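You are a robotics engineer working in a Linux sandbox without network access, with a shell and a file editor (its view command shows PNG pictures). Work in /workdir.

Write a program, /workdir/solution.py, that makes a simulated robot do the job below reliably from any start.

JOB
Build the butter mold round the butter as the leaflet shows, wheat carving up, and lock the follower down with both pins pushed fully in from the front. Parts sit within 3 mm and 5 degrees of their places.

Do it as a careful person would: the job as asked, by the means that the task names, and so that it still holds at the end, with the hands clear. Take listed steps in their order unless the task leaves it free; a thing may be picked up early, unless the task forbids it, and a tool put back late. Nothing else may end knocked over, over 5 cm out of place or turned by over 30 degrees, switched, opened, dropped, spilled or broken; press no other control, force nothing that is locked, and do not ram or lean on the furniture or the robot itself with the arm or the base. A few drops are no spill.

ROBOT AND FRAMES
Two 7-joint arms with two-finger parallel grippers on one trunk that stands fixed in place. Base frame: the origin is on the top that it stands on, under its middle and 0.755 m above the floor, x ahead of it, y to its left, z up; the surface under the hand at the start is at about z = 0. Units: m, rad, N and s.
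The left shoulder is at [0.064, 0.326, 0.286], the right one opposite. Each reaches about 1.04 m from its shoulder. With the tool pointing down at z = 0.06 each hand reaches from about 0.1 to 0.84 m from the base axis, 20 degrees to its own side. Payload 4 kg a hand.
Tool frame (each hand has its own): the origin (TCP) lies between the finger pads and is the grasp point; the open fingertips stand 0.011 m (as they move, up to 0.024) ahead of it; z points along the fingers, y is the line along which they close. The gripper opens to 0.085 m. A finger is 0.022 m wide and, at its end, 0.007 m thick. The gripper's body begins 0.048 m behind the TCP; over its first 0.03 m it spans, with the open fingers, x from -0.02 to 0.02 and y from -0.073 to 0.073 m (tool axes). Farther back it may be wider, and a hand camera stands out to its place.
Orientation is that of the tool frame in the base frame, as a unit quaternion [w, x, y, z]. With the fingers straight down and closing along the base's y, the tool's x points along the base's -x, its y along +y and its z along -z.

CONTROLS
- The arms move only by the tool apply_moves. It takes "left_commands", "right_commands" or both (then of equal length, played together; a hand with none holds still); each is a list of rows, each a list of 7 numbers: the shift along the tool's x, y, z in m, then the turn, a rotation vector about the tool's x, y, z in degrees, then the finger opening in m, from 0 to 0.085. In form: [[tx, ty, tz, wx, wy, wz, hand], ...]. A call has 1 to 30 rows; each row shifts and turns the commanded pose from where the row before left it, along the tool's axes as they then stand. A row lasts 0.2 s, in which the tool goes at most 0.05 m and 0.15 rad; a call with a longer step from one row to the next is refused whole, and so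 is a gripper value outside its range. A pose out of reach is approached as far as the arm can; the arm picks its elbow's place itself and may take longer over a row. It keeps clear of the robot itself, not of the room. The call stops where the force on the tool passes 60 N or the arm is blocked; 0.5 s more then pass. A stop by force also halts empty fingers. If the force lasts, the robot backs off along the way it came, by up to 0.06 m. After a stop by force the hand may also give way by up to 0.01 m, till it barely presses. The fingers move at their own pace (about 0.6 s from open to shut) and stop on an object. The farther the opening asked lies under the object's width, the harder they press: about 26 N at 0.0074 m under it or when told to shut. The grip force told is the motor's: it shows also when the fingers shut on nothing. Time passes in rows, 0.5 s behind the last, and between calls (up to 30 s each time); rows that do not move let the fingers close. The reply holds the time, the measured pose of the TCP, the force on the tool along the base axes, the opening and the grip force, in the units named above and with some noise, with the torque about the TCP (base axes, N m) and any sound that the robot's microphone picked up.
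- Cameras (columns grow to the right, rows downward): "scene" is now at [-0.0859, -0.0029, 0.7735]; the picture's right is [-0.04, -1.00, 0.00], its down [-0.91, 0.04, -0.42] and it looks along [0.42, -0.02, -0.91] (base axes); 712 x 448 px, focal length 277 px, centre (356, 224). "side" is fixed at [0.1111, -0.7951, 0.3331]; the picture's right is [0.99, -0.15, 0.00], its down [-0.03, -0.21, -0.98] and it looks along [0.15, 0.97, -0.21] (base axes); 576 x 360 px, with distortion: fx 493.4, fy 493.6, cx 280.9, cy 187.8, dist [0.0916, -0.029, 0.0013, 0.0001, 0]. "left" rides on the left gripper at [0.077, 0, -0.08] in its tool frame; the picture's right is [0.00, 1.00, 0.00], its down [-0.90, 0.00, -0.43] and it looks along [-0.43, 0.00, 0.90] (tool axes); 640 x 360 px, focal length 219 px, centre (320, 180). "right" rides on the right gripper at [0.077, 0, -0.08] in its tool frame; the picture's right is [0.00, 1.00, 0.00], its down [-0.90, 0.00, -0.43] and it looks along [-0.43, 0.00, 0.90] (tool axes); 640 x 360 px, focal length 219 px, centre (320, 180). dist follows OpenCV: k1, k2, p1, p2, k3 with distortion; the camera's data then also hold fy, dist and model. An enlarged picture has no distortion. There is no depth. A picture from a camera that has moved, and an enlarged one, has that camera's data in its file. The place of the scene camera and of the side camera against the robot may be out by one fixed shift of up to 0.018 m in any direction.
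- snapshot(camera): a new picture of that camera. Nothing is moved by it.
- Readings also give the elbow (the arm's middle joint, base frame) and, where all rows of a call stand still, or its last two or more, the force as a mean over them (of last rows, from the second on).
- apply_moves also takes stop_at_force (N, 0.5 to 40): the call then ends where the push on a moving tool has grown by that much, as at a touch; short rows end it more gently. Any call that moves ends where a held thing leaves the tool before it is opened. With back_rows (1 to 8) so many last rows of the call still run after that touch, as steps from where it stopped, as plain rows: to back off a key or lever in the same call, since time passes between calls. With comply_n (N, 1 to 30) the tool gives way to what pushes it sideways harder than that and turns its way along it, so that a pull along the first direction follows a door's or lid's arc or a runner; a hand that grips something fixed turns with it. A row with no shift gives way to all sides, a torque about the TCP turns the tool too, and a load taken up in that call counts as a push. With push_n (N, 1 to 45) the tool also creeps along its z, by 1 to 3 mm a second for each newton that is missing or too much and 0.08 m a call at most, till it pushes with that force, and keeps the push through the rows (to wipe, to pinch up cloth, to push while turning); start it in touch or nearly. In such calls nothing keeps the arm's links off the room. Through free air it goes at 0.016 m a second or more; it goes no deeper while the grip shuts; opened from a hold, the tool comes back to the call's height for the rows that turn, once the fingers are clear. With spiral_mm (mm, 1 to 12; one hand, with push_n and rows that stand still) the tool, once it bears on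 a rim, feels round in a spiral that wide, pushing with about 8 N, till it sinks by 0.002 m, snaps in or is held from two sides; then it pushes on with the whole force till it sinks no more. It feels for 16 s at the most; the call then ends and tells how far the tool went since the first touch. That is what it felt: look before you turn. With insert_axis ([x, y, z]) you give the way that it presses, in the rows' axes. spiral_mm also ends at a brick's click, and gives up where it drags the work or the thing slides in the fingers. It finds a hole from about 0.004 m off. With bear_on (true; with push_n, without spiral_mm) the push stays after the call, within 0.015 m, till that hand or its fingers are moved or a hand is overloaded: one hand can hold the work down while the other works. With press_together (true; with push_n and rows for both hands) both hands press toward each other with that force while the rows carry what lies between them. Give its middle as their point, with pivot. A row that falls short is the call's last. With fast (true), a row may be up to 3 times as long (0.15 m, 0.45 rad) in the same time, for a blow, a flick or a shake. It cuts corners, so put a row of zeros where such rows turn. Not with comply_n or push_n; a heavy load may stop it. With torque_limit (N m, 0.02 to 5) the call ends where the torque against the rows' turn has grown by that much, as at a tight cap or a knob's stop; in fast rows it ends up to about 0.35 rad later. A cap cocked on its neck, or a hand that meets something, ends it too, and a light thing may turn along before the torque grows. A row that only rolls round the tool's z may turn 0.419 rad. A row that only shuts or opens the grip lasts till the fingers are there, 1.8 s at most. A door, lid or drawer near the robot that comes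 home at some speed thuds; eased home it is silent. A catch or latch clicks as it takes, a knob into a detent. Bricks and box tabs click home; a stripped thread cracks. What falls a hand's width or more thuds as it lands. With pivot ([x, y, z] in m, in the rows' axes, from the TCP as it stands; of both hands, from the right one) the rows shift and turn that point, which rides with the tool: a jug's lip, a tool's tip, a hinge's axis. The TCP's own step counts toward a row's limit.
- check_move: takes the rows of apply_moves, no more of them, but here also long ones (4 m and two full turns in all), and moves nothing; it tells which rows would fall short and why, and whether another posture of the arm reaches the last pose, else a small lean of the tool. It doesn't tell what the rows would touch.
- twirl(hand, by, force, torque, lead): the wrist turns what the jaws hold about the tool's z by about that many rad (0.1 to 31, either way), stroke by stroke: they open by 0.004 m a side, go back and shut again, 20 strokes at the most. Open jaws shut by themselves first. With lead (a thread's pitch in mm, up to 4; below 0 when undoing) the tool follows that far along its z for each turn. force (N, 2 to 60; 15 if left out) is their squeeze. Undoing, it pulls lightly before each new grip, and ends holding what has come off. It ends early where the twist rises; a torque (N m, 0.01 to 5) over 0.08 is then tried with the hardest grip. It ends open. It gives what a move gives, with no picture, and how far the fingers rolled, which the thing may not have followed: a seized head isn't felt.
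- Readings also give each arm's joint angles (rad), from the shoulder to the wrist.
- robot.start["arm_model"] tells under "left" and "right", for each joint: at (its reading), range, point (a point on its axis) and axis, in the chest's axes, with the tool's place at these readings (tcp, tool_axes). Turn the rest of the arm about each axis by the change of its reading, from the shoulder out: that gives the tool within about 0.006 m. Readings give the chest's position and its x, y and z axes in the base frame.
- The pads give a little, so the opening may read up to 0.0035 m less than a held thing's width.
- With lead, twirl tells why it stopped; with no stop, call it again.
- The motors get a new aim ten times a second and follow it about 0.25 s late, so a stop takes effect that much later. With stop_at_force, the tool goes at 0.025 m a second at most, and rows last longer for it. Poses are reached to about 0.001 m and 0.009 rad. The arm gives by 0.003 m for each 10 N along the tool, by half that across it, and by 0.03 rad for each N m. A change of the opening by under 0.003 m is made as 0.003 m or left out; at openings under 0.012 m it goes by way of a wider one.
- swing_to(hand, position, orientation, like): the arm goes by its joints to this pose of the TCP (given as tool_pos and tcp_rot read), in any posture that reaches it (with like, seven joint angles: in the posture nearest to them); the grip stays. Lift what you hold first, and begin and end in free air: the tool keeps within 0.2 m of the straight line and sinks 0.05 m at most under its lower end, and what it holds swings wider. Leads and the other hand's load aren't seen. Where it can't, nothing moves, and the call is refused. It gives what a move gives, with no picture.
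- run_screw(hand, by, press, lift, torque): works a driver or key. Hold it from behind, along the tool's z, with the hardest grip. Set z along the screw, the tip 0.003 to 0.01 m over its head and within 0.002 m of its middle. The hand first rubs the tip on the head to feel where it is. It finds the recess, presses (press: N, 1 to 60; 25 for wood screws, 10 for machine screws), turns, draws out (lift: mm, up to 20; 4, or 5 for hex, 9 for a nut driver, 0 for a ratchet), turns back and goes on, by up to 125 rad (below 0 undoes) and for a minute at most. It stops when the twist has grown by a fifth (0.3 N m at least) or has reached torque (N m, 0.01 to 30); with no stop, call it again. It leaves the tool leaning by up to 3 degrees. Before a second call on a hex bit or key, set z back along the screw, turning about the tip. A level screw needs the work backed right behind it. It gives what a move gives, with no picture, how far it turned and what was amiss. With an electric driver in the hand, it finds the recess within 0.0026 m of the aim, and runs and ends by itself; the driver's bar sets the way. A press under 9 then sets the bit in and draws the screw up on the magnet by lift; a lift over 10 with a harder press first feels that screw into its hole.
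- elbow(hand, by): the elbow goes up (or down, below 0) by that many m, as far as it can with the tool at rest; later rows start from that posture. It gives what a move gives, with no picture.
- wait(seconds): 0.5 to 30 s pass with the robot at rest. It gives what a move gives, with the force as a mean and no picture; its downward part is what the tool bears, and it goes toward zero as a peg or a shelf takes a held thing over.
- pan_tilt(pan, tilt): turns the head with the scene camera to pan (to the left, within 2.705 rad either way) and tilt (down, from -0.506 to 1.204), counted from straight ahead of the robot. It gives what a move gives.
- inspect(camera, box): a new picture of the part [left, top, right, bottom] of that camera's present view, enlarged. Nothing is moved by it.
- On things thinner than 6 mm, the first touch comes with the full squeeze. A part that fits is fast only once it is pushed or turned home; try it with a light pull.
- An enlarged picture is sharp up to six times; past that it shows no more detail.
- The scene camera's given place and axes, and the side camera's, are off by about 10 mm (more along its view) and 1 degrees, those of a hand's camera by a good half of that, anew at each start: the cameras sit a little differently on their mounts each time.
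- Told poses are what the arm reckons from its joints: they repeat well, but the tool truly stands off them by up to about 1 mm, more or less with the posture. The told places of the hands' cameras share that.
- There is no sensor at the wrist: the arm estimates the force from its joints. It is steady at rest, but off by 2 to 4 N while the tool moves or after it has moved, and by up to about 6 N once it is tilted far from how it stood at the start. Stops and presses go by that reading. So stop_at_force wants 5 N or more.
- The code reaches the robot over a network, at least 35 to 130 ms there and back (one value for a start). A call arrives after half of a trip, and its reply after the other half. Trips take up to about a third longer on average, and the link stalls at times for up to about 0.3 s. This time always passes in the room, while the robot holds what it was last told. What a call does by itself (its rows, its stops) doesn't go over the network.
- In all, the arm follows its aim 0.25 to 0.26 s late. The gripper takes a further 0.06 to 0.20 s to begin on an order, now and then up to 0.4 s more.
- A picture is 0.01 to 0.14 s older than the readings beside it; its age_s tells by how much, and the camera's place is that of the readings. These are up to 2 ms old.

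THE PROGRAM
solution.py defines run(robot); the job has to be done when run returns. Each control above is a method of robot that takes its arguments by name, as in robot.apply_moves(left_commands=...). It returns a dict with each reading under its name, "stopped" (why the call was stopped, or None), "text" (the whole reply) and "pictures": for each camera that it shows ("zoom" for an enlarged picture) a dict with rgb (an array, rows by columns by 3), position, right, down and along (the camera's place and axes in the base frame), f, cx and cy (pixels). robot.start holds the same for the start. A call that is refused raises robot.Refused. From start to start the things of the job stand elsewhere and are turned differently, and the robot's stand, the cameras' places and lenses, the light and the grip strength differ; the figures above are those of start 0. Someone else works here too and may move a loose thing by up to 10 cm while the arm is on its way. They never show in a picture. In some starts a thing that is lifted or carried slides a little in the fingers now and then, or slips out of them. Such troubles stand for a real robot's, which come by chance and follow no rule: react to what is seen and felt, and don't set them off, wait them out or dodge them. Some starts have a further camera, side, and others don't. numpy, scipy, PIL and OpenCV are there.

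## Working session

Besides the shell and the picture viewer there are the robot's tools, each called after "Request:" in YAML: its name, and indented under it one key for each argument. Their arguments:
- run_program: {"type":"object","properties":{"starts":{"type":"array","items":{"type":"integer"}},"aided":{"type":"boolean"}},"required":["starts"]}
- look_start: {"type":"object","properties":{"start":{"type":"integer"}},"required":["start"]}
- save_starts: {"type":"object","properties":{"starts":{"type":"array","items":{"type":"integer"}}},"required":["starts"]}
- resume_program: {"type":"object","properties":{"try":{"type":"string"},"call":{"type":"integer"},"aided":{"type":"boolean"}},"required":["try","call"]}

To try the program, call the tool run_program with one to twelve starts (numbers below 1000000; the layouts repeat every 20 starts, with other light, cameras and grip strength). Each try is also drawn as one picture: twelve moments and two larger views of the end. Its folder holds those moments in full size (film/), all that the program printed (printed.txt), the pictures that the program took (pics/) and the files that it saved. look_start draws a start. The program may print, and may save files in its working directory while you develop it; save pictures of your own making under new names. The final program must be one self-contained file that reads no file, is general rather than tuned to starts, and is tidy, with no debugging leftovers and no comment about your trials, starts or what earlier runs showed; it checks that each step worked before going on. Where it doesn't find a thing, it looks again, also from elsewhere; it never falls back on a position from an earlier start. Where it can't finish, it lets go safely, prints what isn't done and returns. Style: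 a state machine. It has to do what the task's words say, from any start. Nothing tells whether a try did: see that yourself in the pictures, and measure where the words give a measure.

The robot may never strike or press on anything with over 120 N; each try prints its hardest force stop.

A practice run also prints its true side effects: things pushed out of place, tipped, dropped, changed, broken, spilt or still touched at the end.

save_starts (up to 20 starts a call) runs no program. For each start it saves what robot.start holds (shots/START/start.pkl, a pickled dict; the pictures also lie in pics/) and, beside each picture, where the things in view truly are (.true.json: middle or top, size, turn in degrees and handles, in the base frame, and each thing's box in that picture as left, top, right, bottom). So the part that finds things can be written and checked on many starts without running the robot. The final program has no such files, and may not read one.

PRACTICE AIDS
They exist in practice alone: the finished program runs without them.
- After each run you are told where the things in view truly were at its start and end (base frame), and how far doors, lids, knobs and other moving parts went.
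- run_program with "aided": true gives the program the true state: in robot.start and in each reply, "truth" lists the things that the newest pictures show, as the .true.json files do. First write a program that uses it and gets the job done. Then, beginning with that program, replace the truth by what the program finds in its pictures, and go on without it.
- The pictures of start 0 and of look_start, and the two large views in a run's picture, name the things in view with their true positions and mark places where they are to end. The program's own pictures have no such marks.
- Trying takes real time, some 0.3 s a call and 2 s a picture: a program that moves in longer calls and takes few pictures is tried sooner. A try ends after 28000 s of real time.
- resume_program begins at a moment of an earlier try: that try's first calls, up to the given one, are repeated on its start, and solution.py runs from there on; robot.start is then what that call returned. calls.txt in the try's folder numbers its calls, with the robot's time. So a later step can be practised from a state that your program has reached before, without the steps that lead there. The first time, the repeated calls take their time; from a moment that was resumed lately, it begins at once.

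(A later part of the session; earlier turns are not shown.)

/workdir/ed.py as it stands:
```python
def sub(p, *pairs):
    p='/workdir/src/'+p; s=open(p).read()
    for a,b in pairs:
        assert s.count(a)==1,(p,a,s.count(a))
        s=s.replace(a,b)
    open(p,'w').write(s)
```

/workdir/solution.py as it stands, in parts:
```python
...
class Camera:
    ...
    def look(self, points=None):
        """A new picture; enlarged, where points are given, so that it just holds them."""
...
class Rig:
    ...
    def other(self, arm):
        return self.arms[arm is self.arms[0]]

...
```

```bash
cd /workdir && sed -n 320,620p src/e_job.py
```

```text
        self.measure_mold(own)
        corners = np.vstack([Part(SLAB, self.slab).corners, around(self.part.corners, 0.01)])
        return [own, *filter(self.align, [camera.look(corners) for camera in (self.rig.other(arm).camera, self.rig.scene)])]

    def watch(self, arm):
        """Bring a hand to where its camera looks at the mold from the side."""
        middle = self.slab[:3, 3] + [-0.03 if self.step.kind is PIN else 0, 0, 0.05]
        for x, y, z in ((0.12, 0.33, 0.23), (0.16, 0.38, 0.25), (0.06, 0.40, 0.27)):
            tool = arm.camera.facing(middle + [x, y * arm.side, z], middle)
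            if apart(arm.aim, tool)[0] < 0.02 or (arm.reaches(tool) and arm.travel(tool)):
                return

    def overlook(self, arm):
        """Bring a hand upright over the mold, its camera on another side each time."""
        pin = self.step.kind is PIN
        height = max(0.16, self.skyline(arm.aim, self.slab, 0.08) + 0.05, self.part.corners[:, 2].max() + 0.05)
        ahead = 0 if pin else heading(arm.aim)
        for yaw in (90 * arm.side, -90 * arm.side, 180) if pin else (0, 90, -90):
            tool = shift(self.slab[0, 3] - 0.025 * pin, self.slab[1, 3], height) @ turn('z', ahead + yaw) @ DOWN
            way = at_height(arm.aim, max(arm.aim[2, 3], height)), tool
            if arm.reaches(*way):
                arm.travel(*way)
                yield

    # ------------------------------------------------------------ states: getting ready

    def prepare(self):
        self.rig.turn_head(0.0, 1.13)
        self.park(*self.rig.arms)
        return self.find_slab

    def find_slab(self):
        scene_view = self.rig.scene.look(self.work_area())
        for view in itertools.chain([scene_view], self.other_views()):
            if (pose := sight_slab(view, WORK_MIDDLE, WORK_EXTENT)) is not None:
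                self.slab = levelled(pose, SLAB_TOP)
                break
        else:
            raise GiveUp('the slab was not found')
        for arm in self.rig.arms:
            self.park(self.rig.other(arm))
            if not any(self.calibrate(arm) for _ in range(3)):
                raise GiveUp(f'the {arm.name} camera does not show the slab')
        self.park(*self.rig.arms)
        self.calibrate_scene()
        return self.next_step

    def calibrate(self, arm):
        """Learn how a hand's camera sits, by looking at the slab from all sides."""
        arm.camera.mount, views, sightings = np.eye(4), [], []
        ahead = arm.azimuth(self.slab @ DOWN) + 180 * arm.side
        for y, z, yaw in ((0.06, 0.19, 0), (0, 0.19, 130), (0, 0.16, 45),
                          (0, 0.19, -45), (0, 0.16, -130), (-0.06, 0.18, 0)):
            tool = shift(self.slab[0, 3], self.slab[1, 3] + y * arm.side, z) @ turn('z', ahead + yaw * arm.side) @ DOWN
            arm.travel(*route(arm.aim, tool, z))
            view = arm.camera.look()
            if (pose := sight_slab(view, self.slab[:3, 3], (0.06, 0.06))) is not None:
                views.append(view)
                sightings.append(pose if (inv(levelled(pose, 0)) @ pose)[0, 0] > 0 else pose @ HALF_TURN)
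                self.slab = levelled(pose, SLAB_TOP)
        if len(views) < 4:
            return False
        mount, slab = hand_eye(views, sightings)
        told = views[0].pose
        for view in views:
            view.pose = view.pose @ mount
        self.slab = fit(SLAB_SHAPE, slab, views, spread(3, 3, 0, 0, 0, 1), 3 * MM,
                        mount_doubt=spread(3, 3, 3, 0.5, 0.5, 0.5))
        arm.camera.mount = inv(told) @ views[0].pose
        arm.camera.learn_grey(self.slab, views)
        return support(SLAB_SHAPE, self.slab, views) > 0.7

    def calibrate_scene(self):
        view = self.rig.scene.look(self.work_area())
        told = view.pose
        if (pose := sight_slab(view, self.slab[:3, 3], (0.06, 0.06))) is not None:
            view.pose = shift(*self.slab[:3, 3] - pose[:3, 3]) @ told
            fit(SLAB_SHAPE, self.slab, [view], FIXED, 4 * MM, mount_doubt=spread(12, 12, 15, 0.8, 0.8, 0.8))
            self.rig.scene.mount = inv(told) @ view.pose
            self.rig.scene.learn_grey(self.slab, [view])

    # ------------------------------------------------------------ states: fetching a part

    def next_step(self):
        self.step = next((step for step in STEPS if step not in self.placed), None)
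        self.part, self.tries, self.failed_grasps = None, 0, []
        return self.find_part if self.step else self.finish

    def count_try(self):
        self.tries += 1
        if self.tries > self.TRIES:
            raise GiveUp(f'{self.step.name} could not be found or put in')

    def find_part(self):
        self.park(*self.rig.arms)
        self.part, kind = None, self.step.kind
        later = {step.kind for step in STEPS[STEPS.index(self.step):] if step in self.placed}
        if later & {LONG, PIN} - {kind}:
            raise GiveUp(f'{self.step.name} has not stayed in its place, and other parts lock it')
        if self.tries and self.back_to_displaced():
            return self.check
        view = self.rig.scene.look(self.work_area())
        self.loose = [part for part in self.loose if self.still_there(part, view)]
        for other in dict.fromkeys(step.kind for step in STEPS if step.kind is not PIN or kind is PIN or self.tries):
            self.take_stock(other, view, [BOARD_TOP])
        for view in itertools.chain([view], self.other_views()):
            if not self.candidates():
                self.take_stock(kind, view, [BOARD_TOP, 0.0, SLAB_TOP])
            if self.candidates():
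                return self.plan_grasp
        self.count_try()
        self.part, self.mistaken = Part(kind, self.slab @ shift(0.035, 0.2 * (self.tries % 3 - 1))), []
        return self.survey

    def survey(self):
        """Look all round the place where the part at hand was last, as it isn't there or lies in some odd way."""
        self.park(*self.rig.arms)
        kind, middle, views = self.step.kind, self.part.middle, []
        self.loose = [part for part in self.loose if part is not self.part]
        arm = min(self.rig.arms, key=lambda arm: abs(np.linalg.norm(middle[:2] - arm.shoulder[:2]) - 0.45))
        ahead = arm.azimuth(shift(*middle) @ DOWN)
        for yaw in (45, 135, 225, 315):
            tool = shift(*middle[:2], 0.2) @ turn('z', ahead + yaw * arm.side) @ DOWN @ shift(0.05)
            for lane in (0.17, 0.28):
                way = route(arm.aim, shift(x=max(0.0, lane - tool[0, 3])) @ tool, 0.2)
                if arm.reaches(*way):
                    arm.travel(*way)
                    views.append(arm.camera.look())
                    break
        slid_out = [(self.slab @ pose @ shift(-0.018), PIN_SHAPE.bulk) for step, pose in self.placed.items()
                    if step.kind is PIN]
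        solids = self.solids() + slid_out
        sure, pose = free_fit(kind, self.part.pose, views, self.slab, solids) if len(views) > 1 else (0.0, None)
        if sure < SURE:
            self.mistaken.append(self.part)
            return self.find_part
        self.part = Part(kind, pose, surveyed=True)
        self.loose = [part for part in self.loose if not (part.kind is kind and part.covers(self.part))]
        if state := self.judge():
            return state
        self.loose.append(self.part)
        return self.find_part

    def candidates(self):
        """The parts that would do for this step, the nearest to the mold first."""
        return sorted((part for part in self.loose if part.kind is self.step.kind),
                      key=lambda part: np.linalg.norm(part.middle - self.slab[:3, 3]))

    def still_there(self, part, view):
        solids = [other.solid for other in self.parts() if other is not part]
        if (part.surveyed and part.kind is self.step.kind) or not part.in_sight(view, solids):
            return True
        sure, pose = best_fit(part.kind, [part.pose], [view], spread(4, 4, 2, 1, 1, 2), 4 * MM, solids)
        return sure > SURE and apart(pose, part.pose)[0] < 7 * MM

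    def take_stock(self, kind, view, grounds):
        """Add the parts of a kind that a picture shows and that aren't known yet."""
        def missing():
            wanted = sum(step.kind is kind and step not in self.placed for step in STEPS)
            return wanted > sum(part.kind is kind for part in self.loose)

        if missing():
            for _, pose in search(kind, view, WORK_MIDDLE, WORK_EXTENT, grounds, self.solids(), count=8):
                part = Part(kind, pose)
                known = any(other.kind is kind and other.covers(part) for other in self.loose + self.mistaken)
                afloat = part.corners[:, 2].min() > SLAB_TOP - 8 * MM and not Part(SLAB, self.slab).covers(part)
                if missing() and part.in_sight(view, self.solids()) and not afloat and not known:
                    self.loose.append(part)

    def room(self, points, obstacles):
        """How far the points of a hand at the part keep from the obstacles; not at all if they touch the ground."""
        ground = min(self.part.corners[:, 2].min(), BOARD_TOP)
        return clearance(points, obstacles) if points[:, 2].min() > ground + 1 * MM else -np.inf

    def hand_room(self, tool):
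        return self.room(apply(tool, cloud(hand_boxes(self.grasp.grip.opening), 0.008)), self.obstacles())

    def grasps(self, arms, grip, beside=()):
        """The ways to take the part at hand in that grip and put it in its place."""
        variants, turns = choices(self.step.kind)
        obstacles, hand = self.obstacles(), cloud(hand_boxes(grip.opening), 0.008)
        for offset, tips, (lean, yaw, turn_cost) in itertools.product(grip.offsets, grip.tips, turns):
            hold = grip.hold(offset, tips, lean, yaw)
            hold_cost = turn_cost + abs(offset) * 0.01 + 1.2 * grip.tips.index(tips) + 3 * (1 - self.part.pose[2, 2])
            points = apply(hold, hand)
            places = self.places(points, obstacles)
            for v, (variant, variant_cost) in enumerate(variants):
                source = self.part.pose @ variant
                taking = self.room(apply(source, points), [*obstacles, *beside])
                for (place, putting), arm in itertools.product(places, arms):
                    room, tools = min(taking, putting), (source @ hold, self.slab @ place @ hold)
                    ease = min(arm.ease(shift(z=z) @ tool) for tool in tools for z in (0, 0.08))
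                    if room > -1 * MM and ease > -0.4:
                        winding = abs(arm.winding(tools[0]) - arm.winding(tools[1]))
                        cost = hold_cost + variant_cost + 0.001 * winding - ease - 250 * min(room, 4 * MM)
                        yield Grasp(cost, (arm.name, offset, lean, yaw, v), arm, grip, variant, hold, UP, place)

    def places(self, points, obstacles):
        """Where the part may be let go, each with the room for the hand's points; a pin as far in as they allow."""
        def rooms(places):
            return [(place, clearance(apply(self.slab @ place, points), obstacles)) for place in places]

        if self.step.kind is not PIN:
            return rooms([self.step.place, self.step.place @ HALF_TURN])
        short_of_home = rooms(shift(-out * MM) @ self.step.place for out in range(8, 20, 2))
        return [(place, room) for place, room in short_of_home if room > 1.5 * MM][:1]

    def rescues(self):
        """The ways to take the part at hand where it lies awkwardly: with less slack, or to hand it over."""
        kind, obstacles = self.step.kind, [*self.obstacles(), self.part.solid]
        for grasp in self.grasps(self.rig.arms, replace(kind.grip, slack=0.004)):
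            yield replace(grasp, cost=grasp.cost + 1)
        for g, grip in enumerate(kind.rescues):
            hand = cloud(hand_boxes(grip.opening), 0.008)
            for offset, tips, lean, yaw in itertools.product(grip.offsets, grip.tips, (0, 20, -20, 45, -45), (0, 180)):
                hold = grip.hold(offset, tips, lean, yaw)
                for variant in kind.twins:
                    tool = self.part.pose @ variant @ hold
                    room = self.room(apply(tool, hand), obstacles) if tool[2, 2] < -0.65 else -np.inf
                    for arm in self.rig.arms if room > 0 else ():
                        taking = min(arm.ease(shift(z=z) @ tool) for z in (0, 0.08))
                        cost = (3 + abs(lean) * 0.02 + abs(offset) * 0.01 + 0.6 * (grip.tips.index(tips) + g)
                                + 2 * (1 + tool[2, 2]) - 400 * min(room, 5 * MM))
                        name = arm.name, offset, g
                        for ease, meeting in self.meetings(arm, grip, hold):
                            if (ease := min(ease, taking)) > -0.4:
                                yield Grasp(cost - ease, name, arm, grip, variant, hold, -hold[:3, 2], meeting)

    def meetings(self, giver, grip, hold):
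        """Places for handing the part over, with the two hands leaning alike; each with its ease."""
        usual, taker, side = self.step.kind.grip, self.rig.other(giver), grip.axes[:3, 2]
        across, up = unit(side - UP), unit(side + UP + 1e-3 * grip.axes[:3, 0])
        tipped = turn('z', 90 - 90 * giver.side) @ frame(rotation=[np.cross(across, up), across, up])
        for x, yaw in itertools.product((0.33, 0.39), (0, 25, -25, 45, -45)):
            pose = shift(x, np.clip(self.part.middle[1], -0.18, 0.18), 0.19) @ turn('z', yaw) @ tipped
            taking = max(taker.ease(pose @ usual.hold(0, usual.tips[0], 0, turned)) for turned in (0, 180))
            yield min(giver.ease(pose @ hold), taking) - 0.005 * abs(yaw), inv(self.slab) @ pose

    def choose(self, grasps, way):
        """Settle on a grasp for which the arm reaches all the way: one of the best, else of a sample of the rest."""
        ranked = sorted(grasps, key=lambda grasp: grasp.cost + 0.7 * self.failed_grasps.count(grasp.name))
        for self.grasp in ranked[:15] + ranked[15::len(ranked) // 60 + 1]:
            if self.grasp.arm.reaches(*way()):
                return True
        return False

    def plan_grasp(self):
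        def whole_way():
            viewpoint, tool = self.viewpoint(), self.taking()
            return [*self.way(self.grasp.arm.aim, viewpoint), at_height(self.taking(0.04), viewpoint[2, 3]), tool,
                    *self.carrying(tool), *self.lining_up()]

        self.count_try()
        self.park(*self.rig.arms)
        for self.part in self.candidates():
            rescues = self.rescues() if self.part.surveyed else ()
            if self.choose([*self.grasps(self.rig.arms, self.step.kind.grip), *rescues], whole_way):
                return self.approach
            if not self.part.surveyed:
                return self.survey
        self.loose = [part for part in self.loose if part.kind is not self.step.kind]
        return self.find_part

    def taking(self, back=0.0):
        """The tool's pose at the part at hand, or that far back on its way there."""
        return self.part.pose @ self.grasp.variant @ shift(*back * self.grasp.back) @ self.grasp.hold

    def handing(self):
        return self.grasp.grip in self.step.kind.rescues

    def viewpoint(self):
        """A pose for a first look at the part at hand, from a little to the side."""
        tool = self.taking(0.09)
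        over = at_height(tool, max(self.skyline(tool, tool) + 0.055, tool[2, 3]))
        aside = [shift(*0.05 * side * unit(tool[:3, 1] * [1, 1, 0])) @ over for side in (1, -1)]
        return max(aside, key=lambda pose: self.grasp.arm.ease(pose) + 8 * min(pose[0, 3], 0.25) - 2 * abs(pose[1, 3]))

    def lining_up(self):
        """The tool's poses with the part lined up before its place, and in its place."""
        end = self.slab @ self.grasp.place @ self.grasp.hold
        if self.handing():
            return [end, end]
        if self.step.kind is PIN:
            return [self.slab @ shift(-PIN_TRAVEL) @ self.step.place @ self.grasp.hold, end]
        return [shift(z=self.step.kind.hover) @ end, end]

    def carrying(self, start):
        """Waypoints for carrying the part from a pose to well over its place."""
        end = shift(z=0.045 if self.step.kind is PIN else 0.03) @ self.lining_up()[0]
        hanging = end[2, 3] - apply(end @ inv(self.grasp.hold), self.step.kind.shape.corners)[:, 2].min()
        return self.way(start, end, max(hanging, 0.025))

    def approach(self):
        """Look at the part from two sides on the way down to it."""
        arm, part, kind = self.grasp.arm, self.part, self.step.kind
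        viewpoint = self.viewpoint()
        arm.travel(*self.way(arm.aim, viewpoint), opening=self.grasp.grip.opening)
        if apart(arm.pose, viewpoint)[0] > 10 * MM:
            return self.grasp_failed(arm.touching)
        solids, planned = self.solids(), part.pose
        first = arm.camera.look(around(part.corners, 0.03))
```

```bash
cd /workdir && cat src/d_robot.py; cat src/z_dev.py; tail -60 runs/053_start609/log.txt | cut -c1-220
```

```text
# ---------------------------------------------------------------- the robot

OPEN = 0.085
WRIST = 0.31            # from the TCP back to the wrist
FRONT_LANE = 0.20       # sideways travel keeps this far ahead of the trunk


def fingertip(opening):
    """How far the fingertips stand ahead of the TCP."""
    return np.sqrt(0.0575 ** 2 - (opening / 2 - 0.0057) ** 2) - 0.0335


def finger_boxes(opening):
    tip, pad = fingertip(opening) / MM, opening / 2 / MM
    half = [(-11, 11, pad, pad + 8, tip - 12, tip), (-11, 11, pad, pad + 13, tip - 40, tip - 8),
            (-14, 14, pad, pad + 22, tip - 58, tip - 36), (-8, 8, pad, pad + 33, tip - 62, tip - 42),
            (-8, 8, pad, pad / 2 + 53, tip - 80, tip - 58), (-8, 8, 10, 69, -95, tip - 75),
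            (-20, 20, 0, pad + 14, -85, -48), (-20, 20, 0.65 * pad + 3, pad + 14, -48, tip - 45)]
    return box_grid([box for side in half for box in mirrored(side, 1)])


def hand_boxes(opening):
    body_and_camera = box_grid([(-40, 40, -43, 43, -310, -85), (40, 100, -46, 46, -115, -78)])
    return np.vstack([finger_boxes(opening), body_and_camera])


def heading(tool):
    """The tool's turn about the vertical, in degrees."""
    r = tool[:3, :3] @ DOWN[:3, :3].T
    return np.degrees(np.arctan2(r[1, 0] - r[0, 1], r[0, 0] + r[1, 1]))


def route(start, end, height):
    """Waypoints from one pose to another: up to a height, across in front of the trunk, and down."""
    high = [at_height(pose, max(height, pose[2, 3])) for pose in (start, end)]
    ahead = [shift(x=max(0.0, FRONT_LANE - pose[0, 3])) @ pose for pose in high]
    return [high[0], *ahead, high[1], end]


class Camera:
    """A camera, with what has been learnt of its mount and its colour cast."""

    def __init__(self, rig, name):
        self.rig, self.name, self.mount, self.grey = rig, name, np.eye(4), (0.0, 0.1)
        self.whole = View(rig.robot.start['pictures'][name])

    def pose(self):
        return self.whole.pose

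    def covers(self):
        return [solid for arm in self.rig.arms
                for solid in ([(arm.pose, finger_boxes(arm.width))] if arm.name == self.name else arm.solids)]

    def look(self, points=None):
        """A new picture; enlarged, where points are given, so that it just holds them."""
        size = np.array(self.whole.image.shape[1::-1])
        share = 1.0
        if points is not None:
            pixels = np.clip(self.whole.pixels(apply(inv(self.pose() @ self.mount), points)), 0, size)
            share = max(0.2, ((np.ptp(pixels, axis=0) + 12) / size).max())
        if share > 0.8:
            picture = self.rig.robot.snapshot(camera=self.name)['pictures'][self.name]
        else:
            corner = np.clip((pixels.min(0) + pixels.max(0) - share * size) / 2, 0, (1 - share) * size)
            box = [int(round(v)) for v in (*corner, *(corner + share * size))]
            picture = self.rig.robot.inspect(camera=self.name, box=box)['pictures']['zoom']
        return View(picture, self.mount, self.covers(), self.grey)

    def learn_grey(self, slab, views):
        """Take the colour cast from the grey slab."""
        points = apply(slab, SLAB_SHAPE.core)
        colours = np.vstack([view.sample(view.project(points))[view.shows(points)] for view in views])
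        self.grey = np.median(tint_of(colours), axis=0)
        for view in views:
            view.grey = self.grey


class HandCamera(Camera):
    def __init__(self, arm):
        super().__init__(arm.rig, arm.name)
        self.arm, self.on_tool = arm, inv(arm.pose) @ self.whole.pose

    def pose(self):
        return self.arm.pose @ self.on_tool

    def facing(self, eye, target):
        """The tool's pose that has this camera at the eye, under the hand, looking at the target."""
        along = unit(np.subtract(target, eye))
        right = unit(np.cross(UP, along))
        return frame(eye, np.stack([right, np.cross(along, right), along], 1)) @ inv(self.on_tool)


class Arm:
    """Moves one arm through poses in the base frame. `aim` follows the robot's commanded pose."""

    def __init__(self, rig, name):
        self.rig, self.name, self.side = rig, name, 1 if name == 'left' else -1
        self.shoulder = np.array([0.06, 0.33 * self.side, 0.286])
        self.aim, self.opening, self.emptied = self.pose, OPEN, False
        self.camera = HandCamera(self)
        self.parking = self.camera.facing((0.31, 0.57 * self.side, 0.36), (0.27, 0, 0))

    @property
    def solids(self):
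        """The hand, the forearm and the upper arm."""
        joints = apply(self.pose, [0, 0, -WRIST]), np.array(self.read('elbow')), self.shoulder
        return [(self.pose, hand_boxes(self.width)), *(beam(a, b, 0.05) for a, b in chain(joints))]

    def read(self, key):
        return self.rig.readings[f'{self.name}_{key}']

    @property
    def pose(self):
        return frame(self.read('tool_pos'), Rotation.from_quat(np.roll(self.read('tcp_rot'), -1)).as_matrix())

    @property
    def width(self):
        return self.read('width')

    @property
    def touching(self):
        return bool(self.rig.readings['stopped']) or np.linalg.norm(self.read('force')) > 9

    def azimuth(self, tool):
        x, y, _ = apply(tool, [0, 0, -WRIST]) - self.shoulder
        return np.degrees(np.arctan2(y, x))

    def winding(self, tool, near=165):
        """The tool's heading, counted so that the last joint can follow it."""
        middle = self.azimuth(tool) + self.side * near
        return middle + (heading(tool) - middle + 180) % 360 - 180

    def ease(self, tool):
        """1 for a pose well within reach, 0 for one at its edge."""
        stretch = np.linalg.norm(apply(tool, [0, 0, -WRIST]) - self.shoulder)
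        wound = self.side * (self.winding(tool) - self.azimuth(tool))
        return min((stretch - 0.245) / 0.05, (0.73 - stretch) / 0.1, (wound - 10) / 40, (345 - wound) / 40, 1)

    def path(self, targets, step, twist_step):
        poses = [self.aim]
        start = self.winding(self.aim, 180 - np.degrees(self.read('joint angles')[6]))
        for target in targets:
            origin, end = poses[-1], self.winding(target)
            upright_a, upright_b = (turn('z', -yaw) @ frame(rotation=pose[:3, :3])
                                    for yaw, pose in ((start, origin), (end, target)))
            lean, run = untwist(inv(upright_a) @ upright_b), target[:3, 3] - origin[:3, 3]
            angle = np.radians(abs(end - start)) + np.linalg.norm(lean)
            count = int(np.ceil(max(np.linalg.norm(run) / step, angle / twist_step) - 1e-6))
            for t in np.linspace(0, 1, count + 1)[1:]:
                yaw = start + t * (end - start)
                poses.append(shift(*origin[:3, 3] + t * run) @ turn('z', yaw) @ upright_a @ twist(t * lean))
            start = end
        return poses

    def rows(self, poses):
        steps = [untwist(inv(a) @ b) for a, b in zip(poses, poses[1:])]
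        return [[*map(float, step[:3]), *map(float, np.degrees(step[3:])), self.opening] for step in steps]

    def reaches(self, *targets):
        poses = self.path(targets, 0.4, 0.8)
        try:
            reply = self.rig.robot.check_move(**{f'{self.name}_commands': self.rows([*poses, poses[-1]])})
        except self.rig.robot.Refused:
            return False
        return 'fall short' not in reply['text']

    def command(self, rows, **options):
        self.rig.readings = self.rig.robot.apply_moves(**{f'{self.name}_commands': rows}, **options)
        self.emptied |= 'left the tool' in (self.rig.readings['stopped'] or '')
        return self.rig.readings['stopped']

    def move(self, *targets, opening=None, step=0.035, guard=None):
        """Go through the targets; with a guard (N), only up to a touch. Tells whether it got there."""
        if opening is not None:
            self.opening = float(opening)
        poses = self.path(targets, step, 0.14)
        rows = self.rows([*poses, poses[-1]])
        for first in range(0, len(rows), 30):
            if self.command(rows[first:first + 30], **({'stop_at_force': guard} if guard else {})):
                self.aim = self.pose
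                return False
        distance, angle = apart(poses[-1], self.pose)
        arrived = distance < 2 * MM and angle < 1.2
        if guard:
            self.aim = poses[-1]
        else:
            self.aim = poses[-1] @ twist(0.4 * untwist(inv(poses[-1]) @ self.pose)) if arrived else self.pose
        return arrived

    def travel(self, *targets, **options):
        """Move through free air, and once more to the last target if the arm ends beside it, touching nothing."""
        if self.move(*targets, **options):
            return True
        return not self.touching and apart(self.aim, targets[-1])[0] < 0.02 and self.move(targets[-1])

    def rise(self, height):
        """Go up to a height; aslant, where the other arm is in the way straight up."""
        for _ in range(3):
            if self.aim[2, 3] > height - 5 * MM or self.reaches(at_height(self.aim, height)):
                break
            self.move(shift(0.025, 0.025 * self.side, 0.02) @ self.aim)
        self.move(at_height(self.aim, max(height, self.aim[2, 3])))

    def grip(self, opening):
        self.opening = float(opening)
        self.command(self.rows([self.aim, self.aim]))
        self.emptied = self.read('gripper_force') < 0.8

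    def pinch(self, width):
        """Close on a soft thing by short strokes, until one of them ends with just enough force to carry it.

        The jaws squeeze hard once they are asked for much over a millimetre less than the width, so most
        strokes stay short of that.
        """
        for depth in (-0.7, 0.1, 0.6, *np.linspace(0.95, 1.25, 18), 1.4, 1.6, 2.0, 2.8, 3.7, 4.5, 5.3):
            opening, forces = width - depth * MM, []
            self.grip(opening + 3.4 * MM)
            while len(forces) < 3 and min(forces, default=1.0) >= 1.0:
                self.grip(opening)
                forces.append(self.read('gripper_force'))
            if len(forces) == 3 and np.mean(forces) >= 1.45:
                return

    def holds(self, width):
        """Whether a thing of that width is in the fingers; a soft one may press back very little."""
        pressing = self.read('gripper_force') > 0.8 or not self.emptied
        return pressing and abs(self.width - width) < min(6 * MM, 0.6 * width)

    def park(self, height):
        """Stand aside with the open hand, in the posture from which the whole board is in reach."""
        if apart(self.pose, self.parking)[0] > 5 * MM and not self.move(*route(self.aim, self.parking, height)):
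            self.rise(height)
            self.travel(*route(self.aim, self.parking, height))
        joints = self.read('joint angles')
        if joints[1] < 0 or joints[5] < 0 or apart(self.pose, self.parking)[0] > 5 * MM:
            self.rise(0.26)
            self.rig.readings = self.rig.robot.swing_to(
                hand=self.name, position=self.parking[:3, 3].tolist(), like=[-1.0, 0.5, 0.0, 1.3, 0.0, 1.5, 0.0],
                orientation=np.roll(Rotation.from_matrix(self.parking[:3, :3]).as_quat(), 1).tolist())
            self.aim = self.pose
        if self.opening != OPEN:
            self.grip(OPEN)


class Rig:
    def __init__(self, robot):
        self.robot, self.readings = robot, robot.start
        self.arms = [Arm(self, 'left'), Arm(self, 'right')]
        self.scene = Camera(self, 'scene')

    def other(self, arm):
        return self.arms[arm is self.arms[0]]

    def turn_head(self, pan, tilt):
        self.readings = self.robot.pan_tilt(pan=pan, tilt=tilt)
        self.scene.whole = View(self.robot.snapshot(camera='scene')['pictures']['scene'])


# ---- development logging
import pickle, time, os
np.set_printoptions(precision=1, suppress=True, linewidth=220)
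K6 = np.array([1e3, 1e3, 1e3, 57.296, 57.296, 57.296])
LOG = open('log.txt', 'w', buffering=1); TRUTH = {}; COUNT = [0]
def log(*a): print(*a, file=LOG)
KEY = {'wheat': BLOCK, 'short': SHORT, 'long': LONG, 'worked': BUTTER, 'follower': FOLLOWER, 'pin': PIN, 'slab': SLAB}
class Spy:
    def __init__(s, robot): s.robot = robot; s.start = robot.start; s.Refused = robot.Refused; s.n = 0; s.last = {}
    def __getattr__(s, name):
        def call(**kw):
            s.n += 1
            try: r = getattr(s.robot, name)(**kw)
            except s.Refused as e: log('    REFUSED', name, e); raise
            if name == 'check_move' and 'fall short' in r['text']: log('    check:', r['text'].replace(' hand would fall short', '')[:110])
            if r.get('stopped'): log(f'    #{s.n} {name} stopped:', r['stopped'][:95])
            if name == 'swing_to': log('    swing', kw['hand'], s.last.get(kw['hand'] + '_joint angles'), '->', r[kw['hand'] + '_joint angles'])
            if 'clock' in r:
                s.last = r
                ex = [l for l in r['text'].split('\n') if not l.startswith(('stopped', 'left', 'right', 'chest', 'head', 'clock'))]
                if ex: log(f'    #{s.n} text', str(ex)[:200])
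            if r.get('truth') and r.get('pictures'):
                t = r['truth']; t = t['things'] if isinstance(t, dict) else t
                for k, kind in KEY.items():
                    new = [u for u in t if k in u['name']]
                    if new: TRUTH[kind] = new
            return r
        return call
def versus(kind, pose):
    kind = KINDS.get(kind.name, SLAB)
    if kind not in TRUTH: return ''
    b = kind.shape.corners; c = apply(pose, (b.min(0) + b.max(0)) / 2)
    if kind is SLAB: c = c + [0, 0, 0.003]
    t = min(TRUTH[kind], key=lambda t: np.linalg.norm(t['centre'] - c))
    return f"err {(c - t['centre']) * 1000} (true yaw {t['yaw']} tilt {t['tilt']})"
def ptxt(pose):
    e = Rotation.from_matrix(pose[:3, :3]).as_euler('ZYX', degrees=True)
    return f'{pose[:3, 3] * 1000} {e}'
def pack(v): return dict(png=cv2.imencode('.png', v.raw)[1], pose=v.pose, f=v.f, centre=v.centre, covers=v.covers, grey=v.grey)
_vinit = View.__init__
def vinit(s, picture, *a, **k): _vinit(s, picture, *a, **k); s.raw = picture['rgb']
View.__init__ = vinit
_best = best_fit
def best_fit(kind, guesses, views, doubt, reach, solids=(), rating=belief):
    import sys
    sure, pose = _best(kind, guesses, views, doubt, reach, solids, rating)
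    who = sys._getframe(1).f_code.co_name
    if who in ('held_fit', 'seated_fit'): who = sys._getframe(2).f_code.co_name
    return note(who, kind, guesses, views, doubt, reach, solids, sure, pose)
_resting = resting_fit
def resting_fit(kind, guesses, views, reach, solids):
    import sys
    sure, pose = _resting(kind, guesses, views, reach, solids)
    return note(sys._getframe(1).f_code.co_name, kind, guesses, views, LOOSE, reach, solids, sure, pose)
def note(who, kind, guesses, views, doubt, reach, solids, sure, pose):
    if who not in ('search', 'loose_fit', '<genexpr>', 'free_fit') and (who != 'still_there' or sure < 0.65):
        COUNT[0] += 1
        log(f'    [{COUNT[0]}] {who} {kind.name} {sure:.2f}', [round(float(belief(kind.shape, kind.tint, pose, [v], solids)), 2) for v in views] if len(views) > 1 else '', ptxt(pose), versus(kind, pose))
        if who not in ('measure_mold', 'still_there') or sure < 0.6:
            pickle.dump(dict(kind=kind.name, guesses=guesses, views=[pack(v) for v in views], doubt=doubt, reach=reach, solids=solids, pose=pose, truth=TRUTH.get(kind)), open(f'fit{COUNT[0]}.pkl', 'wb'))
    return sure, pose
_free = free_fit
def free_fit(kind, near, views, slab, solids):
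    t = time.time(); sure, pose = _free(kind, near, views, slab, solids); log('    free_fit took', round(time.time() - t))
    return note('survey', kind, near, views, LOOSE, 0, solids, sure, pose)
_search = search
def search(kind, view, middle, extent, *a, **k):
    found = _search(kind, view, middle, extent, *a, **k)
    if kind is not SLAB or not found or found[0][0] < 0.75:
        log('    search', kind.name, extent[0], [(round(float(s), 2), *(p[:3, 3] * 1000).round().astype(int).tolist()) for s, p in found[:4]])
    return found
_pinch = Arm.pinch
STROKES = []
_grip = Arm.grip
def grip(s, o): _grip(s, o); STROKES.append(f"{o * 1000:.1f}>{s.width * 1000:.1f}:{s.read('gripper_force')}")
Arm.grip = grip
def pinch(s, w): STROKES.clear(); r = _pinch(s, w); log('    pinch', ' '.join(STROKES)); return r
Arm.pinch = pinch
_move = Arm.move
def move(s, *t, **k):
    ok = _move(s, *t, **k)
    if not ok or k.get('guard'): log('    move', s.name, ok, 'off', (s.pose[:3, 3] - t[-1][:3, 3]) * 1000, round(apart(s.pose, t[-1])[1], 1), s.read('force'), s.read('joint angles') if not k.get('guard') else '')
    return ok
Arm.move = move
KINDS = {k.name: k for k in (SLAB, BLOCK, SHORT, LONG, BUTTER, FOLLOWER, PIN)}
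def cams(job): return (job.rig.scene, *(a.camera for a in job.rig.arms))
def save(job, spy):
    start = {k: v for k, v in dict(spy.start).items() if k != 'pictures'}; start['pictures'] = {k: dict(v) for k, v in spy.start['pictures'].items()}
    return dict(n=spy.n, start=start, readings={k: v for k, v in job.rig.readings.items() if k != 'pictures'}, cams=[(c.mount, c.grey, c.whole.pose) for c in cams(job)], arms=[(a.aim, a.opening) for a in job.rig.arms],
                slab=job.slab, placed={STEPS.index(k): v for k, v in job.placed.items()}, loose=[(p.kind.name, p.pose) for p in job.loose], stands=job.stands)
def restore(job, st):
    job.rig.readings = st['readings']; job.slab = st['slab']; job.placed = {STEPS[k]: v for k, v in st['placed'].items()}; job.mold = mold_of(job.placed)
    job.loose = [Part(KINDS[k], p) for k, p in st['loose']]; job.stands = st.get('stands', [])
    for c, v in zip(cams(job), st['cams']): c.mount, c.grey, c.whole.pose = v
    for a, v in zip(job.rig.arms, st['arms']): a.aim, a.opening = v
RESUME = UNTIL = HOOK = LOST = None
def run(robot):
    spy = Spy(robot); t0 = time.time(); trail = []
    if RESUME:
        st = pickle.load(open(RESUME, 'rb')); spy.start = st['start']; job = Job(spy); restore(job, st); spy.n = st['n']
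    else: job = Job(spy)
    for name in STATES:
        def wrap(f=getattr(job, name), name=name):
            trail.append(name)
            if name == 'next_step': pickle.dump(save(job, spy), open(f'state{spy.n}.pkl', 'wb')); return f()
            log(f"{name} #{spy.n} t={job.rig.readings['clock']} real={time.time() - t0:.0f}", job.step.name if job.step and name == 'find_part' else '',
                job.grasp.name if name == 'approach' else '', (ptxt(job.part.pose), versus(job.part.kind, job.part.pose)) if name == 'take' else '',
                (job.grasp.arm.width, job.grasp.arm.read('gripper_force')) if name in ('carry', 'insert', 'dropped', 'hand_over') else '')
            return f()
        setattr(job, name, wrap)
    if RESUME: job.prepare = job.next_step
    if LOST:
        job.step = next(s for s in STEPS if s not in job.placed); job.rig.readings = spy.wait(seconds=0.5)
        for a in job.rig.arms: a.aim, a.opening = a.pose, min(a.width, OPEN)
        for k, p in LOST[1:]:
            p = min((q for q in job.loose if q.kind is k), key=lambda q: np.linalg.norm(q.middle[:2] - np.array(p) * MM), default=None)
            if p: job.loose.remove(p); k.stand is None or job.stands.append((p.pose, k.stand))
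        job.part = Part(job.step.kind, shift(*np.array(LOST[0]) * MM)); job.prepare = job.survey
    if HOOK: HOOK(job, spy)
    if UNTIL is not None:
        inner = job.next_step
        job.next_step = lambda: inner() if len(job.placed) < UNTIL else None
    job.run()
    for c in (job.rig.scene, *(a.camera for a in job.rig.arms)): log(c.name, untwist(c.mount) * K6, np.array(c.grey) * 100)
    for s, p in job.placed.items(): log(s.name, untwist(inv(nearest_twin(s.kind, s.place, p)) @ p) * K6)
    print({n: trail.count(n) for n in ('find_part', 'approach', 'carry', 'dropped', 'put_back', 'push_pin', 'hand_over', 'survey')}, round(time.time() - t0))
STATES = [n for n in 'next_step prepare find_slab find_part plan_grasp approach take carry dropped insert put_back let_go check push_pin finish hand_over survey'.split() if hasattr(Job, n)]
let_go #257 t=435.1 real=51    
check #259 t=437.5 real=53    
    [8] measure_mold mold 0.91  [266.3 -19.8  38.3] [ 0.1 -0.  -0. ] err [1.3 0.2 0.3] (true yaw -90.0 tilt 0)
    [9] check side wall 0.95 [0.91, 0.96, 0.98] [300.7 -19.3  30.7] [-90.   -0.    0.2] err [ 1.5 -0.3  0.7] (true yaw -90.0 tilt 0)
find_part #264 t=439.0 real=56 the front wall   
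plan_grasp #268 t=450.2 real=63    
approach #269 t=450.2 real=63  ('right', 0, 0, 0, 1)  
    [10] approach side wall 0.88  [ 396.7 -235.3   12.6] [90.  0.  0.] err [ 1.7 -0.3  0.6] (true yaw -90.0 tilt 0)
    search side wall 0.03 [(0.88, 397, -235, 12), (0.57, 393, -235, 0)]
    move right True off [-0.4  0.3 -0.4] 0.3 [-0.9, -0.9, -0.6] 
    [11] approach side wall 0.91 [0.93, 0.98] [ 396.6 -235.3   12.5] [90.  0.  0.] err [ 1.6 -0.3  0.5] (true yaw -90.0 tilt 0)
take #274 t=463.5 real=74   ('[ 396.6 -235.3   12.5] [90.  0.  0.]', 'err [ 1.6 -0.3  0.5] (true yaw -90.0 tilt 0)') 
    move right True off [-0.9  0.2 -0.4] 0.3 [-0.7, -1.2, 0.0] 
    [12] take side wall 0.99  [ 396.4 -235.    12.8] [90.  -0.2 -0. ] err [ 1.4 -0.1  0.8] (true yaw -90.0 tilt 0)
carry #277 t=468.4 real=78    (0.0122, 29.9)
insert #281 t=475.1 real=84    (0.0122, 30.5)
    [13] measure_mold mold 0.85  [266.7 -19.4  38.6] [ 0.1  0.  -0. ] err [1.7 0.6 0.6] (true yaw -90.0 tilt 0)
    [14] measure_hold side wall 0.91 [0.85, 0.9, 0.93] [232.  -19.7 136.7] [-90.2   0.3  -0.2] err [1.1 1.1 0.7] (true yaw -90.0 tilt 0)
    [15] measure_mold mold 0.91  [266.7 -19.5  38.9] [ 0.  0. -0.] err [1.7 0.5 0.9] (true yaw -90.0 tilt 0)
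    [16] measure_hold side wall 0.91 [0.88, 0.91, 0.92] [233.2 -20.4 106.5] [-89.7  -0.1   0.4] err [0.9 0.6 1.5] (true yaw -90.0 tilt 0)
SABOTAGE miss (0, -2.4, 0)
    #290 apply_moves stopped: stopped in row 24 (right hand): the force on the tool changed by as much as was asked; the comm
    move right False off [-0.1 -0.1 37.3] 0.3 [-0.4, -1.2, 1.1] 
    move right True off [0.1 0.1 1.8] 0.2 [-1.7, 0.1, 6.7] 
    #292 apply_moves stopped: stopped in row 3 (right hand): the force on the tool changed by as much as was asked; the comma
    move right False off [ 0.1  0.  37.2] 0.2 [-1.4, 0.0, 1.7] 
    move right True off [0.3 0.3 1.7] 0.2 [-2.3, -0.5, 6.1] 
    #294 apply_moves stopped: stopped in row 3 (right hand): the force on the tool changed by as much as was asked; the comma
    move right False off [ 0.3  0.  37. ] 0.2 [-2.4, -0.5, 1.4] 
    move right True off [0.  0.3 1.9] 0.2 [-2.0, -0.2, 4.8] 
    #296 apply_moves stopped: stopped in row 3 (right hand): the force on the tool changed by as much as was asked; the comma
    move right False off [ 0.  -0.1 37. ] 0.2 [-0.9, 0.5, 0.3] 
lower False
    [17] measure_mold mold 0.91  [266.7 -19.5  38.7] [ 0.   0.  -0.1] err [1.7 0.5 0.7] (true yaw -90.0 tilt 0)
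    [18] measure_hold side wall 0.91 [0.89, 0.91, 0.91] [233.  -19.7 106.1] [-89.9   0.2  -0.1] err [1.  0.2 1.1] (true yaw -90.0 tilt 0)
    #302 apply_moves stopped: stopped in row 10 (right hand): the force on the tool changed by as much as was asked; the comm
    move right False off [0.1 0.4 6. ] 0.5 [-0.9, 1.1, -0.7] 
    move right True off [-0.6  0.6  1.5] 0.4 [0.5, 5.6, 2.7] 
    #304 apply_moves stopped: stopped in row 3 (right hand): the force on the tool changed by as much as was asked; the comma
    move right False off [-0.6  0.5  5.6] 0.4 [0.2, 3.0, 1.6] 
    move right True off [0.2 0.5 1.9] 0.0 [-1.6, 6.8, 3.8] 
    #306 apply_moves stopped: stopped in row 3 (right hand): the force on the tool changed by as much as was asked; the comma
    move right False off [0.2 0.5 5.6] 0.0 [-1.5, 2.6, 1.1] 
    move right True off [-0.5 -0.1  0.1] 0.2 [-1.6, -1.9, -1.9] 
    #308 apply_moves stopped: stopped in row 3 (right hand): the force on the tool changed by as much as was asked; the comma
    move right False off [-0.4 -0.2  2.2] 0.5 [-0.5, -1.1, -0.2] 
lower True
let_go #308 t=536.9 real=159    
check #310 t=539.3 real=160    
    [19] measure_mold mold 0.90  [266.6 -20.2  38.4] [ 0.1  0.  -0.1] err [ 1.6 -0.2  0.4] (true yaw -90.0 tilt 0)
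    [20] check side wall 0.96 [0.91, 0.8, 0.98] [232.9 -19.8  30.3] [-89.7  -0.    0.5] err [1.6 0.2 0.3] (true yaw -90.0 tilt 0)
scene [ 13.4 -12.  -17.6  -0.3  -0.1   0.4] [ 2.1 17.2]
left [-5.7  0.4  9.5 -0.7  0.1  0.3] [-0.8 14.8]
right [ -1.    1.6 -12.   -0.1  -0.9  -0.4] [-0.3 16.1]
the wheat block [ 0.1 -0.2  0.1  0.4  0.1  0.3]
the right end wall [ 0.1  0.4 -0.   0.5  0.3 -0.1]
the left end wall [-0.7 -0.2 -0.4  0.3  0.4 -0.4]
the butter [ 1.1  1.  -1.8 -0.5 -2.5 -0.8]
the back wall [-0.4  0.3  0.4  0.2 -0.  -0.1]
the front wall [-0.4  0.3 -0.1  0.5  0.   0.1]
```

```bash
cd /workdir && cp -r src src_v7 && python3 - <<'E'
from ed import sub
sub('e_job.py',("""        return [own, *filter(self.align, [camera.look(corners) for camera in (self.rig.other(arm).camera, self.rig.scene)])]
""","""        others = [camera.look(corners) for camera in (self.rig.other(arm).camera, self.rig.scene)]
        return [own, *filter(self.align, others)]
"""))
E
./build.sh && awk 'length>120' solution.py; python3 -m pyflakes solution.py 2>&1 | head; cat src/a_geom.py
```

```text
1838 solution.py
python3.13: No module named pyflakes
"""Builds the butter mold round the butter, and locks the follower down with the two pins.

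Each part is a small model of boxes and edges that is fitted to the cameras' pictures. `Job` is the state
machine. After learning how the cameras sit, it goes through the leaflet's steps, each by the states

    find_part -> plan_grasp -> approach -> take -> carry -> insert -> let_go -> check (-> push_pin)

A part that was moved or has slipped out is looked for from all sides (survey), and is passed from hand to
hand if it lies the wrong way up (hand_over).
"""

import copy
import itertools
from dataclasses import dataclass, field, replace

import cv2
import numpy as np
from scipy import ndimage
from scipy.optimize import least_squares
from scipy.spatial.distance import cdist
from scipy.spatial.transform import Rotation

MM = 0.001


# ---------------------------------------------------------------- poses (4 x 4 matrices)

def unit(v):
    v = np.asarray(v, float)
    return v / np.maximum(np.linalg.norm(v, axis=-1, keepdims=True), 1e-12)


def frame(position=(0, 0, 0), rotation=np.eye(3)):
    pose = np.eye(4)
    pose[:3, :3], pose[:3, 3] = rotation, position
    return pose


def shift(x=0.0, y=0.0, z=0.0):
    return frame((x, y, z))


def turn(axis, degrees):
    return frame(rotation=Rotation.from_euler(axis, degrees, degrees=True).as_matrix())


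def twist(v):
    """The pose for a shift v[:3] and a rotation vector v[3:]."""
    return frame(v[:3], Rotation.from_rotvec(v[3:]).as_matrix())


def untwist(pose):
    return np.r_[pose[:3, 3], Rotation.from_matrix(pose[:3, :3]).as_rotvec()]


def inv(pose):
    return frame(-pose[:3, :3].T @ pose[:3, 3], pose[:3, :3].T)


def apply(pose, points):
    return np.asarray(points) @ pose[:3, :3].T + pose[:3, 3]


def at_height(pose, z):
    return shift(z=z - pose[2, 3]) @ pose


def apart(a, b):
    """Distance (m) and angle (degrees) between two poses."""
    step = untwist(inv(a) @ b)
    return np.linalg.norm(step[:3]), np.degrees(np.linalg.norm(step[3:]))


def spread(x, y, z, about_x, about_y, about_z):
    """An uncertainty of a pose, given in mm and degrees."""
    return np.r_[np.array([x, y, z]) * MM, np.radians([about_x, about_y, about_z])]


UP = np.array([0.0, 0.0, 1.0])
DOWN = turn('y', 180)
HALF_TURN = turn('z', 180)


# ---------------------------------------------------------------- shapes (given in mm)

def box_grid(boxes):
    """Boxes (x0, x1, y0, y1, z0, z1) in mm as an array of ranges in m."""
    return np.sort(np.array(boxes, float).reshape(-1, 3, 2), axis=-1) * MM


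def mirrored(box, axis):
    other = list(box)
    other[2 * axis:2 * axis + 2] = -box[2 * axis + 1], -box[2 * axis]
    return [box, tuple(other)]


def carve(solid, cuts=()):
    """Cut boxes out of a box. Gives what is left as boxes, and its outer edges."""
    boxes = box_grid([solid, *cuts])
    grid = [np.unique(boxes[:, axis]) for axis in range(3)]
    middles = np.stack(np.meshgrid(*[(g[1:] + g[:-1]) / 2 for g in grid], indexing='ij'), -1)
    within = [((middles > box[:, 0]) & (middles < box[:, 1])).all(-1) for box in boxes]
    full = within[0] & (np.sum(within, axis=0) == 1)
    cells = [[grid[axis][i:i + 2] for axis, i in enumerate(cell)] for cell in np.argwhere(full)]
    edges = []
    for a in range(3):
        b, c = (a + 1) % 3, (a + 2) % 3
        filled = np.pad(full, 1).transpose(a, b, c)[1:-1].astype(int)
        around = filled[:, 1:, 1:] + filled[:, :-1, 1:] + filled[:, 1:, :-1] + filled[:, :-1, :-1]
        for j, k in itertools.product(range(len(grid[b])), range(len(grid[c]))):
            for ends in np.flatnonzero(np.diff(np.r_[0, around[:, j, k] == 1, 0])).reshape(-1, 2):
                edge = np.zeros((2, 3))
                edge[:, a], edge[:, b], edge[:, c] = grid[a][ends], grid[b][j], grid[c][k]
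                edges.append(edge)
    return np.array(cells), np.array(edges)


def circle(middle, axis, radius, sides=24):
    """The corners of a circle, the first one twice."""
    u = unit(np.cross(axis, [0.3, 0.5, 0.8]))
    angles = np.linspace(0, 2 * np.pi, sides + 1)[:, None]
    return middle + radius * (np.cos(angles) * u + np.sin(angles) * np.cross(unit(axis), u))


def chain(corners):
    """The edges from each corner to the next."""
    return list(zip(corners[:-1], corners[1:]))


def beam(a, b, radius):
    """A pose and a box that hold a rod from a to b."""
    along = unit(b - a)
    side = unit(np.cross(along, [0.3, 0.5, 0.8]))
    box = [[(-radius, radius), (-radius, radius), (-radius, np.linalg.norm(b - a) + radius)]]
    return frame(a, np.stack([side, np.cross(along, side), along], 1)), np.array(box)


def cloud(boxes, step=0.006, edges_only=False):
    """Points on the faces of boxes, or on their edges only."""
    points = []
    for box in boxes:
        lines = [np.linspace(low, high, 2 + int((high - low) / step)) for low, high in box]
        grid = np.stack(np.meshgrid(*lines, indexing='ij'), -1).reshape(-1, 3)
        points.append(grid[(np.isclose(grid, box[:, 0]) | np.isclose(grid, box[:, 1])).sum(1) > edges_only])
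    return np.vstack(points)


def hidden(points, eye, boxes):
    """Which points have one of the boxes between them and the eye."""
    rays = (eye - points).T
    length = np.linalg.norm(rays, axis=0)
    rays = np.where(np.abs(rays) < 1e-9, 1e-9, rays) / length
    behind = np.ones(len(points), bool)
    for some in (np.stack([boxes[..., 0].min(0), boxes[..., 1].max(0)], -1)[None], boxes):      # their hull first
        low, high = (some.T[..., None] - points.T[:, None, behind]) / rays[:, None, behind]
        enters, leaves = np.minimum(low, high).max(0), np.maximum(low, high).min(0)
        behind[behind] = ((leaves > np.maximum(enters, 0.6 * MM) + 1e-5) & (enters < length[behind])).any(0)
    return behind


def clearance(points, solids):
    """The least distance from points to solids, each a pose and boxes; below 0 if inside."""
    least = np.inf
    for pose, boxes in solids:
        local = apply(inv(pose), points)
        near = ((local > boxes[..., 0].min(0) - 0.02) & (local < boxes[..., 1].max(0) + 0.02)).all(1)
        out = np.abs(local[near, None] - boxes.mean(-1)) - np.diff(boxes)[..., 0] / 2
        distance = np.linalg.norm(np.maximum(out, 0), axis=-1) + np.minimum(out.max(-1), 0)
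        least = min(least, distance.min(initial=0.02))
    return least


class Shape:
    """A thing as boxes within it, boxes around it (its bulk), and its straight and curved edges."""

    def __init__(self, boxes, edges=(), curved=lambda eye: [], bulk=None):
        self.boxes, self.edges, self.curved = boxes, np.reshape(edges, (-1, 2, 3)), curved
        self.bulk = boxes if bulk is None else box_grid(bulk)
        self.corners = cloud(self.bulk, 1.0)
        inner = boxes.mean(-1, keepdims=True) + 0.7 * (boxes - boxes.mean(-1, keepdims=True))
        self.core = cloud(inner, 0.008)
        halo = cloud(self.bulk + [-4 * MM, 4 * MM], 0.008, edges_only=True)
        self.halo = halo[[clearance(point[None], [(np.eye(4), self.bulk)]) > 5 * MM for point in halo]]

    def outline(self, eye, step=2.5 * MM):
        """Points on the edges in sight from the eye, and the edges' directions there."""
        edges = np.vstack([self.edges, np.reshape(self.curved(eye), (-1, 2, 3))])
        runs = edges[:, 1] - edges[:, 0]
        counts = np.maximum(1, (np.linalg.norm(runs, axis=1) / step).astype(int))
        which = np.repeat(np.arange(len(edges)), counts)
        shares = np.concatenate([np.arange(1, n + 1) / (n + 1) for n in counts])
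        points = edges[which, 0] + shares[:, None] * runs[which]
        seen = ~hidden(points, eye, self.boxes)
        return points[seen], unit(runs[which])[seen]


def flanks(eye, a, b, radius_a, radius_b):
    """The two lines that bound a cylinder or cone from a to b, seen from the eye."""
    side = unit(np.cross(b - a, a - eye))
    return [(a + s * radius_a * side, b + s * radius_b * side) for s in (1, -1)]


def slab_shape():
    grooves = mirrored((27.4, 40.8, -90.9, 90.9, -8, 0), 0) + mirrored((-54.9, 54.9, 50.5, 63.8, -8, 0), 1)
    boxes, edges = carve((-66, 66, -105, 105, -26, 0), grooves)
    return Shape(boxes, edges[(edges[..., 2] == 0).all(1)])


def butter_shape(width=50.0):
    radius, half = 4 * MM, width / 2
    (core,), edges = carve((-43.5, 43.5, 4 - half, half - 4, 4, 18))

    def curved(eye):
        lines = [(a, line) for a, b in edges for line in flanks(eye, a, b, radius, radius)]
        return [line for a, line in lines if ((line[0] - a) * (a - core.mean(-1)) > -1e-12).all()]

    within = box_grid([(-46, 46, 1.5 - half, half - 1.5, 1.5, 20.5)])
    return Shape(within, curved=curved, bulk=[(-47.5, 47.5, -25, 25, 0, 22)])


def follower_shape():
    plate, edges = carve((-50.5, 50.5, -27.5, 27.5, 0, 10))
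    foot, stem_low, stem_high, knob_low, knob_high = np.outer([10, 16, 30, 37, 48], [0, 0, MM])
    knob = np.vstack([circle(middle, foot, 7 * MM, 36) for middle in (knob_low, knob_high)])

    def curved(eye):
        outward = circle(0, knob.mean(0) - eye, 5 * MM, 36)
        return (chain(knob[(outward @ knob.T).argmax(1)] + outward)
                + flanks(eye, stem_low, stem_high, 7.5 * MM, 7.5 * MM))

    within = box_grid([(-5, 5, -5, 5, 10, 36), (-10.5, 10.5, -5, 5, 36, 49), (-5, 5, -10.5, 10.5, 36, 49)])
    return Shape(np.vstack([plate, within]), [*edges, *chain(circle(foot, foot, 10.3 * MM))], curved,
                 bulk=[(-50.5, 50.5, -27.5, 27.5, 0, 10), (-12, 12, -12, 12, 10, 54)])


def pin_shape():
    end, neck, taper, tip = np.outer([-54, -34, 48, 54], [MM, 0, 0])
    head, shaft, point = 7.7 * MM, 2.8 * MM, 1.3 * MM

    def curved(eye):
        return (flanks(eye, end, neck, head, head) + flanks(eye, neck, taper, shaft, shaft)
                + flanks(eye, taper, tip, shaft, point))

    within = box_grid([(x0, x1, -r, r, -r, r) for x0, x1, r in ((-54, -34, 5.4), (-34, 49, 1.9), (49, 54, 0.9))])
    rims = chain(circle(end, tip, head)) + chain(circle(neck, tip, head)) + chain(circle(tip, tip, point, 12))
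    return Shape(within, rims, curved, bulk=[(-54, -34, -8, 8, -8, 8), (-34, 54, -3, 3, -3, 3)])


def joined(outlined, others):
    """One shape from (pose, shape) pairs that stand square to each other; the others only hide edges."""
    boxes = [np.sort(apply(pose, shape.boxes.swapaxes(1, 2)).swapaxes(1, 2)) for pose, shape in outlined + others]
    return Shape(np.vstack(boxes), np.vstack([apply(pose, shape.edges) for pose, shape in outlined]))


SLAB_SHAPE = slab_shape()
BLOCK_SHAPE = Shape(*carve((-50, 50, -27, 27, 0, 12)))
SHORT_SHAPE = Shape(*carve((-54, 54, -6, 6, 0, 68), mirrored((27.4, 40.6, -6, 6, 34, 68), 0)))
LONG_SHAPE = Shape(*carve((-90, 90, -6, 6, 0, 68), mirrored((50.5, 63.9, -6, 6, 0, 34.5), 0)))
BUTTER_SHAPE, FOLLOWER_SHAPE, PIN_SHAPE = butter_shape(), follower_shape(), pin_shape()
```

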